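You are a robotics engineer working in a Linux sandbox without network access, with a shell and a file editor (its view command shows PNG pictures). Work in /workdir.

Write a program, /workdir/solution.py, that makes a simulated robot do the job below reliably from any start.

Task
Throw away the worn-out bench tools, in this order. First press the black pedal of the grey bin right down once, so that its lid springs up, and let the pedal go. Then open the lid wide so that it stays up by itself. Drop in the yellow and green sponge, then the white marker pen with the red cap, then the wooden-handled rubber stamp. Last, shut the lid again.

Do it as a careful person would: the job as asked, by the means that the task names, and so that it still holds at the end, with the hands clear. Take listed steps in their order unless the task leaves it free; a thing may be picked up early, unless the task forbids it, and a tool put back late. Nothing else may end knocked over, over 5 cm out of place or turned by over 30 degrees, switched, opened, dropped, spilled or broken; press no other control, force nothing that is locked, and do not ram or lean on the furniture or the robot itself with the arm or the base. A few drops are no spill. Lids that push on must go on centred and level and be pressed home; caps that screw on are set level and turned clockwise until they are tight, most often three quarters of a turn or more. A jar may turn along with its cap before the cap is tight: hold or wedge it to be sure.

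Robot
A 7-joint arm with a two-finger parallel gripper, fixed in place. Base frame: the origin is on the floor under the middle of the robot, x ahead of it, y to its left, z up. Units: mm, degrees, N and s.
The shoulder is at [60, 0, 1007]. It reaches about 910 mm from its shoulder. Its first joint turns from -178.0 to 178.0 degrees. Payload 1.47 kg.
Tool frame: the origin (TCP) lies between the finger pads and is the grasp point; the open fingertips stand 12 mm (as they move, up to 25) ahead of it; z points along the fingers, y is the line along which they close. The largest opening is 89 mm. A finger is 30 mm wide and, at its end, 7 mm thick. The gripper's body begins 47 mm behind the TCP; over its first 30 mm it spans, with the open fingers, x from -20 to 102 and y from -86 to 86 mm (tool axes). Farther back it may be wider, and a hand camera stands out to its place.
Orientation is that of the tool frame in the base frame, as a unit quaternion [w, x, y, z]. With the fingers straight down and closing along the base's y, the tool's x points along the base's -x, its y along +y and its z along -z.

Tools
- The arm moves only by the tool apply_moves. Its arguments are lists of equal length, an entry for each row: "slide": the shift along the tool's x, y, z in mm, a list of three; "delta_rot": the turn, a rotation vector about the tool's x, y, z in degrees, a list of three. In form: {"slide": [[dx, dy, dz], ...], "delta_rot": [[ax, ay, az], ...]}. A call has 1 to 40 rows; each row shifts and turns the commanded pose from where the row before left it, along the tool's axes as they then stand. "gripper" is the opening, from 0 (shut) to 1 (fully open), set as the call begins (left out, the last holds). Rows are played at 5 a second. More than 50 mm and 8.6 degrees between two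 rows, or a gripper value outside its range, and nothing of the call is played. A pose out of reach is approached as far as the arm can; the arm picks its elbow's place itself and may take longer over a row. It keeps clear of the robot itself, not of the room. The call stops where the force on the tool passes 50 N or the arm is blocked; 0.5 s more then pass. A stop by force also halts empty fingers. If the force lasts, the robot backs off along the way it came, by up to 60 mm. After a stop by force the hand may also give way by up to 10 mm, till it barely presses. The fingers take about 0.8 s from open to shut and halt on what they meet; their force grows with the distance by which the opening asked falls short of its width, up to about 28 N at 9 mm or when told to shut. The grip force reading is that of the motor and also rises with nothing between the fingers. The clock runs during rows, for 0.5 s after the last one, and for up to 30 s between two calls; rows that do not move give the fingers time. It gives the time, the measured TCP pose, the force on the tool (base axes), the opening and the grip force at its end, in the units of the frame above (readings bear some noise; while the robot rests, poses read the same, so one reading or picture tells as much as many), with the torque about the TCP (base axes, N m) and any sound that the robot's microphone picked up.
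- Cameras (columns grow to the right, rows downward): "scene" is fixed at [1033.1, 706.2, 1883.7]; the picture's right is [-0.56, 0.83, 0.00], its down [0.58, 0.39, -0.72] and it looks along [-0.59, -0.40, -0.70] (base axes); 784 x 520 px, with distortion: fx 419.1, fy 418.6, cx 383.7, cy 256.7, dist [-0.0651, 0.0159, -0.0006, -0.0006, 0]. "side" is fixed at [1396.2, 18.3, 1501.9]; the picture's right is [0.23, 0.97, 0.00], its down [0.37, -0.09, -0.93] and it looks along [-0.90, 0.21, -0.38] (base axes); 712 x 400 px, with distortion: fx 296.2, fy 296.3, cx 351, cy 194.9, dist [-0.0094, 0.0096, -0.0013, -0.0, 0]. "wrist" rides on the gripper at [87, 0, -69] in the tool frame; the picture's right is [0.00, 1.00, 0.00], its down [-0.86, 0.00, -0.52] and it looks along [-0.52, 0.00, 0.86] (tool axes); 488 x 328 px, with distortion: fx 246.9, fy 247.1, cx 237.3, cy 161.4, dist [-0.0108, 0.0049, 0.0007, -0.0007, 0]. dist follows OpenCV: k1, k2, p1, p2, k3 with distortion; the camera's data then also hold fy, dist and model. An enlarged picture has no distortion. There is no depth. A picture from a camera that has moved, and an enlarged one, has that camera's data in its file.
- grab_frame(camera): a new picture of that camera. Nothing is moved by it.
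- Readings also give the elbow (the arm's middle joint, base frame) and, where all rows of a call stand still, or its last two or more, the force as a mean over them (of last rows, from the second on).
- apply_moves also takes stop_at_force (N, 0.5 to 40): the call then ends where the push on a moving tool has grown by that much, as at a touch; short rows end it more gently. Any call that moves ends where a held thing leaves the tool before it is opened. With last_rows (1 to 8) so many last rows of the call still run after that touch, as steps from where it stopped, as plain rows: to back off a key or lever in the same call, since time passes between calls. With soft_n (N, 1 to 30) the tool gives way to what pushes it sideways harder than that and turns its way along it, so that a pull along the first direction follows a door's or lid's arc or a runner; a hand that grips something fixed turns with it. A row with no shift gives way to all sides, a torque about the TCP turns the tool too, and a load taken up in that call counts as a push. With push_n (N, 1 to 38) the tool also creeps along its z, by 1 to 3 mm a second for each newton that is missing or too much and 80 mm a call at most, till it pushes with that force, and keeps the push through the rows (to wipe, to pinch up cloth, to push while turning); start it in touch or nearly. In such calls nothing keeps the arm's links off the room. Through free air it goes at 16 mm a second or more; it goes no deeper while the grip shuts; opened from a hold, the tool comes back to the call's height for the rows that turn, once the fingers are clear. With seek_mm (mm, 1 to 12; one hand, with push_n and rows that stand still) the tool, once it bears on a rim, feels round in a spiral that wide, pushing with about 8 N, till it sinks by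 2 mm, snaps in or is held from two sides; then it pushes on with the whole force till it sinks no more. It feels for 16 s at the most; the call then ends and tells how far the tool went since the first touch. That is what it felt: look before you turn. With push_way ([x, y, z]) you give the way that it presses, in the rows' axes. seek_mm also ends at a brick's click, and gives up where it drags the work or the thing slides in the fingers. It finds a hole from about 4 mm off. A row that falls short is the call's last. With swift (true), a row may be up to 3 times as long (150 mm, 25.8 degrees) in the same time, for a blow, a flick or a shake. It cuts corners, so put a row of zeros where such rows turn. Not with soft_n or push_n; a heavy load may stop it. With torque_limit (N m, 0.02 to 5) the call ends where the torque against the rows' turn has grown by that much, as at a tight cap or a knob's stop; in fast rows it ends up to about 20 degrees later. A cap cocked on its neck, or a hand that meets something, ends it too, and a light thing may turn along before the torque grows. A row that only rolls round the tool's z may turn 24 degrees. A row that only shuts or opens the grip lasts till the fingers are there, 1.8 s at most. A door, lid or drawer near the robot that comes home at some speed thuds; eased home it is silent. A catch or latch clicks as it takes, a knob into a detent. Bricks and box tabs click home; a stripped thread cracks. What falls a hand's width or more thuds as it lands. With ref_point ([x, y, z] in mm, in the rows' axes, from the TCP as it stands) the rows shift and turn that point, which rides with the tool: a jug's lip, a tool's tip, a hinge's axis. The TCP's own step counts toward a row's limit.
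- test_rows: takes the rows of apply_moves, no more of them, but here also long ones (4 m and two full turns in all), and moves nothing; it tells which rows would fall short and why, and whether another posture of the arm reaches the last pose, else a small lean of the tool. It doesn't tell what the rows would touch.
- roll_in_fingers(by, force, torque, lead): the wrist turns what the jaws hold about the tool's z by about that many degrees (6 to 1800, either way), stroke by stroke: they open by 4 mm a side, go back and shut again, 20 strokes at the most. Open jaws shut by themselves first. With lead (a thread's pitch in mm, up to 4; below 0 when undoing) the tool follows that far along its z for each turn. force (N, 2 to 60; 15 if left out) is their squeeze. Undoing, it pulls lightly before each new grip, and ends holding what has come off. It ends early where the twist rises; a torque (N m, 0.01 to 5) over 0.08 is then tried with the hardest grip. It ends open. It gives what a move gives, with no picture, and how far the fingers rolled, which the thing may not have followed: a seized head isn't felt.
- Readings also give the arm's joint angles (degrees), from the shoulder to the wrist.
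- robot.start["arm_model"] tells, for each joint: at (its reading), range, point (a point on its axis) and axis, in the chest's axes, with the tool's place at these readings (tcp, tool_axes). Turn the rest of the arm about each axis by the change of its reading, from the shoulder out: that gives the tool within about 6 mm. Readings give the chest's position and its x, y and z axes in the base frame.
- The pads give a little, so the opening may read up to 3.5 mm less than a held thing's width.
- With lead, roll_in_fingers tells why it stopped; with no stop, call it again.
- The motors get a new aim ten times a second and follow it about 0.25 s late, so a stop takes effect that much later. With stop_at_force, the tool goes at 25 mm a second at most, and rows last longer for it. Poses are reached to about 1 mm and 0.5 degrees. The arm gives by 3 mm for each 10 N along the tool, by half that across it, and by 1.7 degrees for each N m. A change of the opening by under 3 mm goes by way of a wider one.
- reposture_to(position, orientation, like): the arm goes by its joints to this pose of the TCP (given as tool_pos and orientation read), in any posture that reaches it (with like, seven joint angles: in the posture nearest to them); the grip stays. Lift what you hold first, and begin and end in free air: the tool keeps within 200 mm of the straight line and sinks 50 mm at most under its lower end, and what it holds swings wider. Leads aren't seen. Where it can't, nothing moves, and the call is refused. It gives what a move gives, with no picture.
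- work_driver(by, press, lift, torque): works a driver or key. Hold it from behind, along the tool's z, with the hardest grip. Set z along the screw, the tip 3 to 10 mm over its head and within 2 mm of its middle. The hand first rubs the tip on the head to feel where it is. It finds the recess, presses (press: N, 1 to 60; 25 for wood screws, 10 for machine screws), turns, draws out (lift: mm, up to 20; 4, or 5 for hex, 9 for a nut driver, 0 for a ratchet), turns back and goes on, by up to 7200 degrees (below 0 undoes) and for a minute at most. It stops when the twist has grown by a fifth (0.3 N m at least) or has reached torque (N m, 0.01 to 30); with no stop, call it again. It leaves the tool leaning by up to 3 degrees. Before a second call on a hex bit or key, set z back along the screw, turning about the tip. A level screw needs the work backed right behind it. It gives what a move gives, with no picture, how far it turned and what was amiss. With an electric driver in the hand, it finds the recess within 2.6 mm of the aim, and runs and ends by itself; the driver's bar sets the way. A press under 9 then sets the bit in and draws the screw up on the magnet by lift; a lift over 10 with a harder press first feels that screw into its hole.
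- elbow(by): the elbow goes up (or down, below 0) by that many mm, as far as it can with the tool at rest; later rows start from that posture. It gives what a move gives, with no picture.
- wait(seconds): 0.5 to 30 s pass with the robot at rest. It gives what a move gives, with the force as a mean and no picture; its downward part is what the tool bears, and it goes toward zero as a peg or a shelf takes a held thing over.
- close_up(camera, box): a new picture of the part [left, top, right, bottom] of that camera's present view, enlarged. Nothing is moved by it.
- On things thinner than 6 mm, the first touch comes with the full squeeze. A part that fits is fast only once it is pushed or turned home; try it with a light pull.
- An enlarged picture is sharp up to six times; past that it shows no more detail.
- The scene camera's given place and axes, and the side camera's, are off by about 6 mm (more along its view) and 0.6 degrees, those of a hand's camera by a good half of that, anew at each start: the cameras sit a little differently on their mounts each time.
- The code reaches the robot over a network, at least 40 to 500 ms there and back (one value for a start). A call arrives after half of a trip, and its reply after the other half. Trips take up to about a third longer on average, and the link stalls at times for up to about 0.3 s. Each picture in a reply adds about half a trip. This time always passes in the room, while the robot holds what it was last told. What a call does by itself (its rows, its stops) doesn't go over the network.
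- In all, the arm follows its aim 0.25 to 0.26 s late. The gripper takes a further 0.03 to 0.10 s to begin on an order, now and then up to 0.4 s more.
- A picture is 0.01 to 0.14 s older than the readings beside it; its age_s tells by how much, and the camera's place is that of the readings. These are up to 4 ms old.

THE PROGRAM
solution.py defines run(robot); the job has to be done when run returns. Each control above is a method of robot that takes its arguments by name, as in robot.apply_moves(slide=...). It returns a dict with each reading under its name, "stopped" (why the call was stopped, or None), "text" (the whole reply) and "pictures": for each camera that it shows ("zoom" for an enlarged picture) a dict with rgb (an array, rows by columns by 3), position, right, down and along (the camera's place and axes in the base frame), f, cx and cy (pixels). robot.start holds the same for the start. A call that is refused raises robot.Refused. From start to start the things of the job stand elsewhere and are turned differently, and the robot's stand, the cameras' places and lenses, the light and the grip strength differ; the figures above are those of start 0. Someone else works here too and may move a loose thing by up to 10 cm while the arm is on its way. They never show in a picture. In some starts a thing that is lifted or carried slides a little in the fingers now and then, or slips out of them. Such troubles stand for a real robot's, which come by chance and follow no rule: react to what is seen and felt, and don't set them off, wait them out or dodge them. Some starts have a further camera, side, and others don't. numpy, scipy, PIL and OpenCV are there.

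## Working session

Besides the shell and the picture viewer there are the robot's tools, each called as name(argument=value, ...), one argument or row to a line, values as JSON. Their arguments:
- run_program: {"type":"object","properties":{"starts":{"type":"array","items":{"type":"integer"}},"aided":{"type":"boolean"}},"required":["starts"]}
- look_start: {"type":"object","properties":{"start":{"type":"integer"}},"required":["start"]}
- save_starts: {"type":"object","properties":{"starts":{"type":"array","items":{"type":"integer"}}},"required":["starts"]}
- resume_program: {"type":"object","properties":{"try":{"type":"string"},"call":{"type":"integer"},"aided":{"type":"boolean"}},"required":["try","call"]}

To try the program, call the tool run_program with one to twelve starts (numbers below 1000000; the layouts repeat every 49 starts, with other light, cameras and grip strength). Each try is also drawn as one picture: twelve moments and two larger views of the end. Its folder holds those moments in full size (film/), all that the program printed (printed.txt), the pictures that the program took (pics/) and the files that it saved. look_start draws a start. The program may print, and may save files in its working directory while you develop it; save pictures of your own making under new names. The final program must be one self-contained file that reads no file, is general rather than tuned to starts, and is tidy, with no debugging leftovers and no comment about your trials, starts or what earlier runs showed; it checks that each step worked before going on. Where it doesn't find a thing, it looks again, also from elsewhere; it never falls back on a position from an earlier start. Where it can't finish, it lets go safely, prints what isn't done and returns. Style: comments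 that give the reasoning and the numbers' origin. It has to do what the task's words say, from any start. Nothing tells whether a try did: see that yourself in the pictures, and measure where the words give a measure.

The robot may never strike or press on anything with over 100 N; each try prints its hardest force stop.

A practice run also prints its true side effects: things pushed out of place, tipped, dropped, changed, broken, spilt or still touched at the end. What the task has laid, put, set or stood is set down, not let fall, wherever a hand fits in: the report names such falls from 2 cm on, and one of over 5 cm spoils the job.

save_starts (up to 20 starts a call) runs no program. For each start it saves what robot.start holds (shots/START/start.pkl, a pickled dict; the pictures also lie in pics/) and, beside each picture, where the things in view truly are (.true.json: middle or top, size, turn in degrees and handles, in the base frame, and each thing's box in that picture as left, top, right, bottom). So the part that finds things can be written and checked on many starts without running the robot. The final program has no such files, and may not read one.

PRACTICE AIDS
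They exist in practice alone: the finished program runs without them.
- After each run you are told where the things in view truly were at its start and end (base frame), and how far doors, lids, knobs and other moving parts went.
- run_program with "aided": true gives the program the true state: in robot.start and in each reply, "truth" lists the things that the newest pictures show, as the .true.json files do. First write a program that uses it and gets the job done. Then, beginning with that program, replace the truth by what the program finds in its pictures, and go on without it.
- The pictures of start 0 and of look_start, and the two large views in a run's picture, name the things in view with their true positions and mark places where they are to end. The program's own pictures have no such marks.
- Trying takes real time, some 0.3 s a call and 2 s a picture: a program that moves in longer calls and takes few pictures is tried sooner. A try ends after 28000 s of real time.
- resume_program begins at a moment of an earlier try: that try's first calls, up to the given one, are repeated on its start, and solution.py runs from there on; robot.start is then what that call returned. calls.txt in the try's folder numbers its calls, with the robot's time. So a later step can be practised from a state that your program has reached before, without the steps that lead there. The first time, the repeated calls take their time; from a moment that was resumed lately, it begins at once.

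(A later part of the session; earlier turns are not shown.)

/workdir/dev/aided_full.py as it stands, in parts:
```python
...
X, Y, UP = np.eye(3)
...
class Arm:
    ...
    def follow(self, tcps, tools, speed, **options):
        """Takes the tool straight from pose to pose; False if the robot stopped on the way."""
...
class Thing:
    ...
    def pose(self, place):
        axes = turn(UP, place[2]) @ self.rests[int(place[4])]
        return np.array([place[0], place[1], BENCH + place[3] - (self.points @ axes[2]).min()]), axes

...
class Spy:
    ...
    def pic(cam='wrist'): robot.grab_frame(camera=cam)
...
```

```bash
cd /workdir && cat parts/50_things.py dev/aided_job.py dev/mock.py
```

```text
# ---------------------------------------------------------------- the things' shapes

def block(x, y, low, high, corner):
    """The corners of a block, 2x by 2y, whose upright edges are rounded."""
    return np.array([(sx * (x - corner + corner * cos(a)), sy * (y - corner + corner * sin(a)), z)
                     for sx in (1, -1) for sy in (1, -1) for a in (0, 45, 90) for z in (low, high)])


def lathe(*profile):
    """Points on a body turned about z, from pairs of height and radius."""
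    return np.array([(r * cos(a), r * sin(a), z) for z, r in profile for a in range(0, 360, 30)])


class Thing:
    """A thing as convex, coloured parts. Its place is (x, y, yaw, height over the bench, side it rests on)."""

    def __init__(self, name, parts, rests, handle, grasp, uneven):
        self.name, self.parts, self.rests = name, parts, rests
        self.points = np.vstack([points for _, points in parts])
        self.handle = np.vstack([parts[i][1] for i in handle])     # what goes between the fingers
        self.grasp = np.array(grasp, float)
        self.uneven = uneven                # how far from level the fingers may close on it
        self.radius = np.linalg.norm(self.points - self.grasp, axis=1).max() + 5

    def pose(self, place):
        axes = turn(UP, place[2]) @ self.rests[int(place[4])]
        return np.array([place[0], place[1], BENCH + place[3] - (self.points @ axes[2]).min()]), axes

    def balls(self, place):
        """Three balls along its longest side that hold it."""
        middle, axes = self.pose(place)
        low, high = self.points.min(0), self.points.max(0)
        longest = (high - low) * (high - low == (high - low).max())
        radius = np.linalg.norm(high - low - longest) / 2 + 5
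        return [(*(middle + axes @ ((low + high) / 2 + share * longest)), radius) for share in (-0.3, 0, 0.3)]


FLAT = np.eye(3)
SPONGE = Thing("sponge", [("yellow", block(45, 30, -16, 8, 7)), ("scourer", block(45, 30, 8, 16, 7))],
               [FLAT, turn(X, 180), turn(X, 90), turn(Y, 90)], (0, 1), (0, 0, 0), 14)
MARKER = Thing("marker pen", [("red", lathe((-67.5, 8), (-61, 8))), ("white", lathe((-61, 8.5), (18, 8.5))),
                              ("red", lathe((19, 9.3), (67.5, 8.7)))],
               [turn(Y, 90)], (0, 1, 2), (0, 0, 0), 9)
STAMP = Thing("rubber stamp", [("wood", block(31, 16, -35, -17, 2)), ("wood", lathe((-17, 7.5), (10, 8.5))),
                               ("wood", lathe((5, 8), (14, 14), (23, 16), (31, 14), (37, 8), (39, 0)))],
              [FLAT, turn(X, 90), turn(Y, 110)], (1, 2), (0, 0, 22), 25)
THINGS = (SPONGE, MARKER, STAMP)


import pickle,time
np.set_printoptions(precision=1,suppress=True,linewidth=200)
class NoClutter:
    def top(self,at): return np.zeros(at.shape[:-1])
class Spy:
    """logs every call, keeps the truth and saves pictures with it"""
    def __init__(s,robot):
        s.r=robot; s.start=robot.start; s.Refused=robot.Refused; s.T={}; s.data=[]; s.tag='start'; s.width=89; s.quiet=getattr(robot,'quiet',False); s.take(robot.start)
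    def take(s,r):
        for t in r.get('truth') or []: s.T[t['name']]=t
        if 'grip_width' in r: s.width=r['grip_width']; s.read={k:r[k] for k in ('tool_pos','orientation','joint angles')}
        for k,c in r.get('pictures',{}).items():
            s.data.append(dict(tag=s.tag,cam=k,pic={**c,'rgb':cv2.imencode('.png',c['rgb'])[1]},truth=dict(s.T),width=s.width,read=s.read))
    def __getattr__(s,n):
        def f(**kw):
            try: r=getattr(s.r,n)(**kw)
            except s.Refused as e: print('REFUSED',n,e,kw); raise
            s.take(r)
            if n=='test_rows':
                if 'short' in r['text']: print('SHORT',r['text'])
            elif 'tool_pos' in r and not s.quiet:
                print('  ',s.tag,n[:5],r['time'],np.array(r['tool_pos']),'F',r['contact_force'],'w',r['grip_width'],np.array(r['joint angles']).astype(int),('dq',np.array(r['joint angles'])-kw['like'],np.array(r['tool_pos'])-kw['position']) if 'like' in kw else '','STOP '+r['stopped'] if r['stopped'] else '',r.get('heard',''),s.T.get('pedal',{}).get('now'),s.T.get('pedal bin lid',{}).get('now'))
            return r
        return f
def true_place(t):
    if 'corners' in t:
        C=np.array(t['corners'])[:,:2]; yaw=bearing(max((C[1]-C[0],C[2]-C[1]),key=np.linalg.norm))
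    else: yaw=t['yaw']
    return np.array([*t['centre'][:2],yaw,0,0])
def true_bin(T):
    l=T['pedal bin lid']; f=level(np.array(l['handles'][0])-l['pivot']); c=l['pivot']+f*126.2
    return Bin(c[0],c[1],bearing(f))
def run(robot):
    robot=Spy(robot)
    try: job(robot)
    finally:
        if not robot.quiet: pickle.dump(robot.data,open('data.pkl','wb'))
def job(robot):
    T=robot.T; arm=Arm(robot,NoClutter()); B=arm.bin=true_bin(T)
    def zoom(P,mm):
        c=robot.start['pictures'].get('scene')
        if not c: return
        d=P-c['position']; z=d@c['along']; u=c['cx']+c['f']*(d@c['right'])/z; v=c['cy']+c['f']*(d@c['down'])/z; w=mm*c['f']/z
        robot.close_up(camera='scene',box=[int(max(u-w*1.5,0)),int(max(v-w,0)),int(min(u+w*1.5,783)),int(min(v+w,519))])
    def pic(cam='wrist'): robot.grab_frame(camera=cam)
    def avoid(things): arm.avoid=np.array([b for t in things for b in t.balls(true_place(T[t.name]))]).reshape(-1,4)
    out=arm.outward(B.foot); avoid(THINGS)
    robot.tag='bin0'; zoom(B.foot+170*UP,260)
    robot.tag='bin1'; arm.approach(ways_to_look(B.mouth-40*UP,-out,(380,320),(55,45,65),(0,-25,25,-50,50))); pic()
    robot.tag='bin2'; arm.approach(ways_to_look(B.mouth-50*UP+110*B.front,B.front,(290,240),(60,50,70),(0,-20,20,-40,40,-60,60))); pic()
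    robot.tag='press'; P,R=arm.approach(ways_to_press(B),np.array([0,0,0,LID_BY_PEDAL]),0,False); pic()
    arm.follow(P[:2],R[:2],100); arm.settle()
    arm.follow([P[2],P[3]-7*UP],R[2:],15,stop_at_force=35); print('PRESS',arm.pose[0]-P[3],arm.force); pic('scene')
    arm.follow(P[[2,1]],R[:2],12); arm.follow(P[:1],R[:1],100)
    robot.tag='open'; P,R=arm.approach(ways_to_open(B),OPENING,FORK,False); pic()
    arm.follow(P[:2],R[:2],25,stop_at_force=4); zoom(P[1],130)
    arm.follow(P[2:-3],R[2:-3],70); arm.follow(P[-3:-2],R[-3:-2],25); zoom(P[-3],200); arm.follow(P[-2:],R[-2:],70); pic(); pic('scene')
    arm.lid=T['pedal bin lid']['now'] if not robot.quiet else 93
    if arm.lid<80: print('LID NOT OPEN'); return
    for i,t in enumerate(THINGS):
      for attempt in range(3):
        avoid(THINGS[i+1:])
        robot.tag=t.name[:6]+'_far'; pic('scene'); pl=true_place(T[t.name]); zoom(t.pose(pl)[0],150)
        arm.approach(ways_to_grasp(t,pl,arm.outward(t.pose(pl)[0]),(200,80,0))); pic()
        if np.abs(pl-true_place(T[t.name]))[:2].max()>3: print('MOVED',t.name,pl,T[t.name])
        for k in range(3):
            robot.tag=t.name[:6]+'_near'; pl=true_place(T[t.name])
            P,R=arm.approach(ways_to_grasp(t,pl,arm.outward(t.pose(pl)[0]),(90,0))); pic()
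            if np.abs(pl-true_place(T[t.name]))[:2].max()<3: break
            print('MOVED late',t.name,pl,T[t.name])
        arm.follow(P,R,25,stop_at_force=6); robot.tag=t.name[:6]+'_at'; pic(); arm.grip(0,8)
        arm.follow([P[1]+25*UP,P[0]+50*UP],R,80); arm.load=t.radius
        robot.tag=t.name[:6]+'_carry'
        try:
            if not arm.holds(): raise Trouble('no hold')
            P,R=arm.approach(ways_to_drop(B,out,t.radius)); arm.follow(P,R,100)
            if not arm.holds(): raise Trouble('lost in the mouth')
        except Trouble as e:
            arm.load=0; pic(); pic('scene'); print('TROUBLE',e,T[t.name])
            if np.linalg.norm(np.array(T[t.name]['centre'])[:2]-B.foot[:2])<120: break
            continue
        arm.grip(OPEN,6); arm.load=0; arm.follow(P[:1],R[:1],120)
        robot.tag=t.name[:6]+'_in'; arm.approach(ways_to_look(B.foot+10*UP,-out,(470,520),(85,80),(0,-45,45))); pic()
        break
    robot.tag='shut'; P,R=arm.approach(ways_to_shut(B,arm.lid),shutting(arm.lid),FORK,False); pic()
    arm.follow(P[:2],R[:2],25,stop_at_force=4); zoom(P[1],150)
    arm.follow(P[2:5],R[2:5],60); zoom(P[4],150)
    arm.follow(P[5:-3],R[5:-3],60); arm.follow(P[-3:-1],R[-3:-1],25); arm.follow(P[-1:],R[-1:],80); pic(); pic('scene')
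import sys,json,glob,pickle,time,io,contextlib,numpy as np
src=''.join(open(f).read() for f in sorted(glob.glob('parts/[1-5]*.py')))+open('dev/aided_job.py').read()
open('dev/aided_full.py','w').write(src); sys.path.insert(0,'dev')
from aided_full import *
import aided_full as S
class Mock:
    quiet=True
    class Refused(Exception): pass
    def __init__(s,n):
        st=pickle.load(open(f'shots/{n}/start.pkl','rb')); st['pictures']={}
        st['truth']=[t for f in glob.glob(f'shots/{n}/pics/*.true.json') for t in json.load(open(f))['things']]
        s.start=st; s.m=ArmModel(st); s.q=np.array(st['joint angles']); s.w=89; s.n=0
    def rep(s):
        p,R=s.m.forward(s.q)[:2]; x,y,z,w=Rotation.from_matrix(R).as_quat()
        return {'tool_pos':p,'orientation':[w,x,y,z],'joint angles':s.q,'grip_width':s.w,'contact_force':[0,0,0],'stopped':None,'text':'','time':0}
    def wait(s,**k): return s.rep()
    def grab_frame(s,**k): return {}
    def test_rows(s,**k): return {'text':''}
    def reposture_to(s,position,orientation,like): s.q=np.array(like); s.n+=1; return s.rep()
    def apply_moves(s,slide,delta_rot,gripper=None,**k):
        if gripper is not None: s.w=max(gripper*89,20)
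        p,R=s.m.forward(s.q)[:2]
        for a,d in zip(slide,delta_rot):
            assert np.linalg.norm(a)<50 and np.linalg.norm(d)<8.6
            p=p+R@a; R=R@Rotation.from_rotvec(d,degrees=True).as_matrix()
            s.q=s.m.solve(s.q[None],p[None],R[None],2)[0][0]
        return s.rep()
orig=Arm.rank; LOG=[]
def rank(self,ways,lid,opening,fingers):
    t=time.time(); r=orig(self,ways,lid,opening,fingers); t=time.time()-t
    if r:
        i,q=r[0]; Q=[q]
        for p,R in list(zip(*ways[i][1:]))[1:]: Q.append(self.model.solve(Q[-1][None],p[None],R[None],5)[0][0])
        c,room,_=self.strain(np.array(Q),lid,opening,fingers,25)
        if self.robot.tag in('press','open','shut') or c.max()>.8 or len(r)<6: LOG.append(f'{self.robot.tag}:n{len(r)} d{ways[i][0]:.1f} c{c.max():.1f} r{room.min():.0f} dq{np.abs(np.diff(Q+[Q[-1]],axis=0)).max():.0f}'+(f' t{t:.0f}' if t>2 else ''))
    return r
Arm.rank=rank
if __name__=='__main__':
  for n in eval(sys.argv[1]):
    LOG.clear(); m=Mock(n); t=time.time(); err=''
    with contextlib.redirect_stdout(io.StringIO()) as o:
        try: run(m)
        except Trouble as e: err='FAIL '+str(e)
    print(n,f'{time.time()-t:.0f}s',m.n,' | '.join(LOG),err,'TROUBLE' if 'TROUBLE' in o.getvalue() else '',flush=True)
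```

```bash
cd /workdir && ls runs/006_start2 runs/006_start2/pics | head -80; cut -c1-230 runs/006_start2/printed.txt | grep -v " wait " | head -130
```

```text
runs/006_start2:
calls.txt
film
film.png
pics
printed.txt
solution.py

runs/006_start2/pics:
000_scene.json
000_scene.png
000_side.json
000_side.png
000_wrist.json
000_wrist.png
001_zoom.json
001_zoom.png
006_wrist.json
006_wrist.png
011_wrist.json
011_wrist.png
017_wrist.json
017_wrist.png
022_scene.json
022_scene.png
033_wrist.json
033_wrist.png
036_zoom.json
036_zoom.png
040_zoom.json
040_zoom.png
042_wrist.json
042_wrist.png
043_scene.json
043_scene.png
044_scene.json
044_scene.png
045_zoom.json
045_zoom.png
052_wrist.json
052_wrist.png
056_wrist.json
056_wrist.png
059_wrist.json
059_wrist.png
077_wrist.json
077_wrist.png
078_scene.json
078_scene.png
079_zoom.json
079_zoom.png
086_wrist.json
086_wrist.png
090_wrist.json
090_wrist.png
093_wrist.json
093_wrist.png
121_wrist.json
121_wrist.png
122_scene.json
122_scene.png
123_zoom.json
123_zoom.png
130_wrist.json
130_wrist.png
134_wrist.json
134_wrist.png
137_wrist.json
137_wrist.png
153_wrist.json
153_wrist.png
161_wrist.json
161_wrist.png
163_zoom.json
163_zoom.png
165_zoom.json
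165_zoom.png
170_wrist.json
170_wrist.png
171_scene.json
PRESS [ 0.7  0.3 -2.2] [-1.6  1.5  8.6]
REFUSED reposture_to it found no way there; nothing moved {'position': [628.9437745557937, 177.890743096667, 1213.058357311942], 'orientation': [0.013623339880653935, 0.9056666833882635, 0.4033990229847327, 0.12981329464258276], '
REFUSED reposture_to it found no way there; nothing moved {'position': [628.9437745557937, 177.890743096667, 1213.058357311942], 'orientation': [0.013623339880653935, 0.9056666833882635, 0.4033990229847327, 0.12981329464258276], '
REFUSED reposture_to it found no way there; nothing moved {'position': [628.9437745557938, 177.89074309666702, 1213.0583573119422], 'orientation': [-0.020439017129967877, 0.9792141894184867, 0.15524974842501343, 0.1289159937099610
REFUSED reposture_to it found no way there; nothing moved {'position': [628.9437745557938, 177.89074309666702, 1213.0583573119422], 'orientation': [-0.020439017129967877, 0.9792141894184867, 0.15524974842501343, 0.1289159937099610
REFUSED reposture_to it found no way there; nothing moved {'position': [628.9437745557937, 177.8907430966669, 1213.0583573119427], 'orientation': [0.013623339880654065, 0.9056666833882635, 0.40339902298473246, 0.12981329464258298]
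```

```bash
cd /workdir && grep -h -E "thud|click|STOP|SHORT|MOVED|TROUBLE|PRESS" runs/006_start*/printed.txt | cut -c1-170
```

```text
PRESS [ 0.5  0.9 -1.8] [-3.1  0.   8.3]
PRESS [ 1.  -0.1  0.8] [-1.6  1.8  6.7]
PRESS [ 0.9 -0.  -2.5] [-4.6 -2.9 12.4]
PRESS [ 0.7  0.3 -2.2] [-1.6  1.5  8.6]
PRESS [-0.1  1.1 -2.3] [-4.9  2.1 16.8]
PRESS [ 0.3  0.7 -1.1] [-1.9 -0.4  9.1]
```

```bash
cd /workdir && sed -n 90,122p runs/006_start2/calls.txt | cut -c1-330; cat runs/006_start2/pics/090_wrist.json; cat runs/006_start2/pics/079_zoom.json
```

```text
90 122.3 s test_rows
91 124.4 s apply_moves
92 126.8 s apply_moves
93 128.6 s apply_moves
94 130.3 s reposture_to
95 131.3 s wait
96 131.4 s test_rows
97 131.5 s grab_frame
98 131.6 s grab_frame
99 131.7 s close_up
100 134.8 s reposture_to
101 135.9 s reposture_to
102 137.7 s reposture_to
103 138.8 s wait
104 138.8 s test_rows
105 138.9 s grab_frame
106 141.1 s reposture_to
107 142.1 s wait
108 142.2 s test_rows
109 142.2 s grab_frame
110 147.4 s apply_moves
111 147.4 s grab_frame
112 150.2 s apply_moves
113 153.0 s apply_moves
114 155.1 s reposture_to
115 156.9 s reposture_to
116 158.2 s reposture_to
117 159.2 s wait
118 159.2 s test_rows
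119 162.0 s apply_moves
120 164.4 s apply_moves
121 166.6 s apply_moves
122 168.8 s reposture_to
{"position": [511.6, -113.3, 949.3], "right": [1.0, 0.0003, 0.0011], "down": [-0.0003, -0.8565, 0.5161], "along": [0.0011, -0.5161, -0.8565], "f": 246.9, "cx": 237.3, "cy": 161.4, "fy": 247.1, "dist": [-0.0108, 0.0049, 0.0007, -0.0007, 0], "model": "radial", "age_s": 0.016}{"position": [743.9, -640.9, 2014.1], "right": [0.9558, 0.2939, 0.0], "down": [0.2319, -0.7543, -0.6141], "along": [-0.1805, 0.587, -0.7892], "f": 2184.0, "cx": 559.1, "cy": -388.4, "age_s": 0.06}
```

View /workdir/runs/006_start2/film.png

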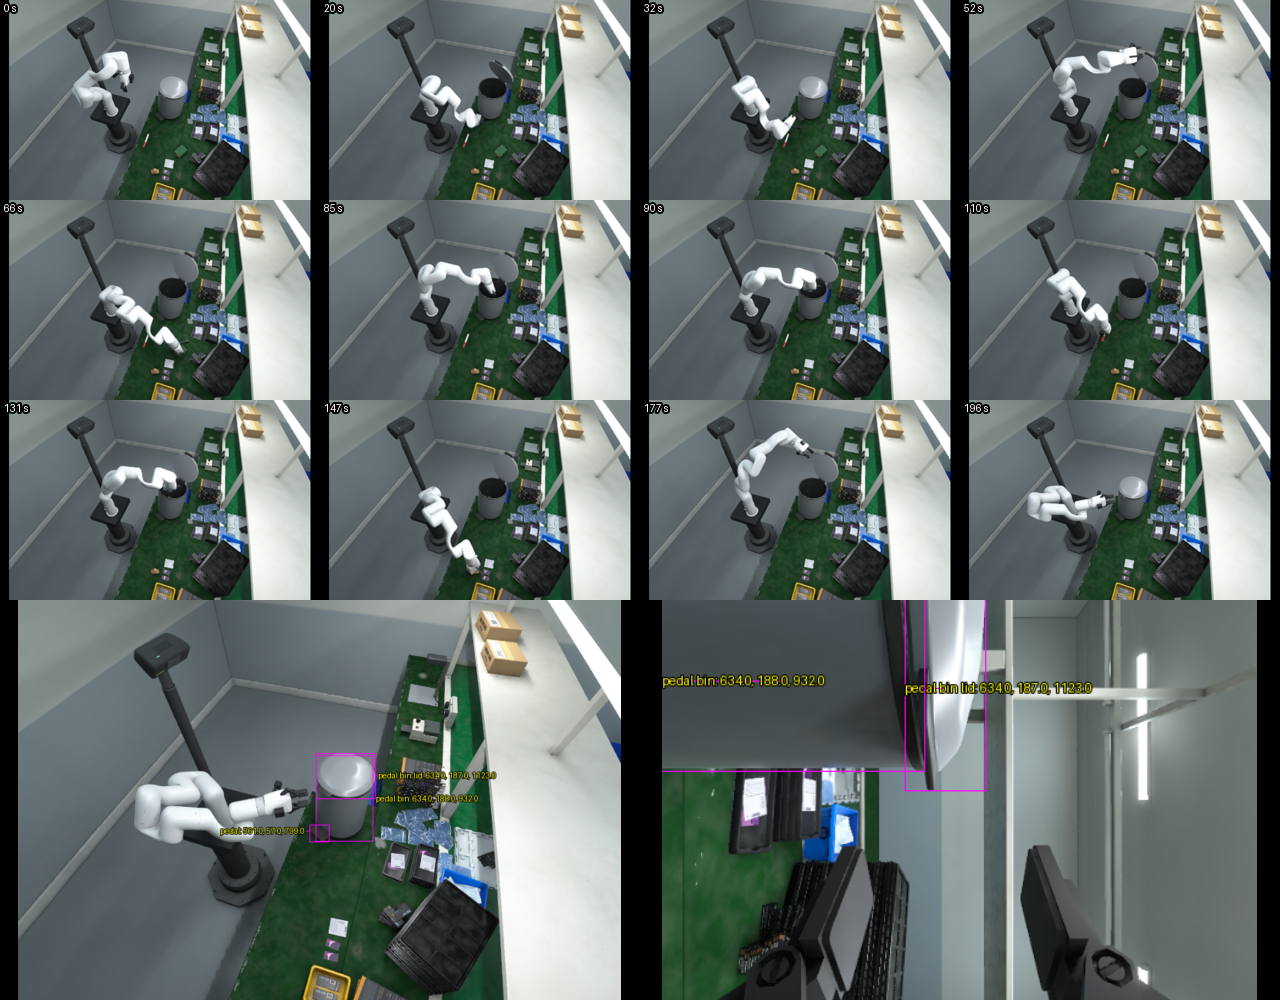

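```bash
cd /workdir && python - <<'E'
s=open('dev/aided_job.py').read()
s=s.replace("s.quiet=getattr(robot,'quiet',False)","s.quiet=getattr(robot,'quiet',False) is True")
s=s.replace("""print('PRESS',arm.pose[0]-P[3],arm.force); pic('scene')
""","""print('PRESS',arm.pose[0]-P[3],arm.force)
    for k in range(5):
        if arm.force[2]>19: break
        arm.follow([arm.aim[0]-3*UP],R[2:],8); print('PRESS',k,arm.pose[0]-P[3],arm.force)
    pic('scene'); pic()
""")
open('dev/aided_job.py','w').write(s)
E
OMP_NUM_THREADS=1 python dev/mock.py "[2]" && cp dev/aided_full.py solution.py
```

```text
2 9s 33 press:n267 d1.3 c0.0 r24 dq14 | open:n133 d0.0 c0.0 r40 dq15 | shut:n294 d1.4 c0.0 r22 dq20  
```

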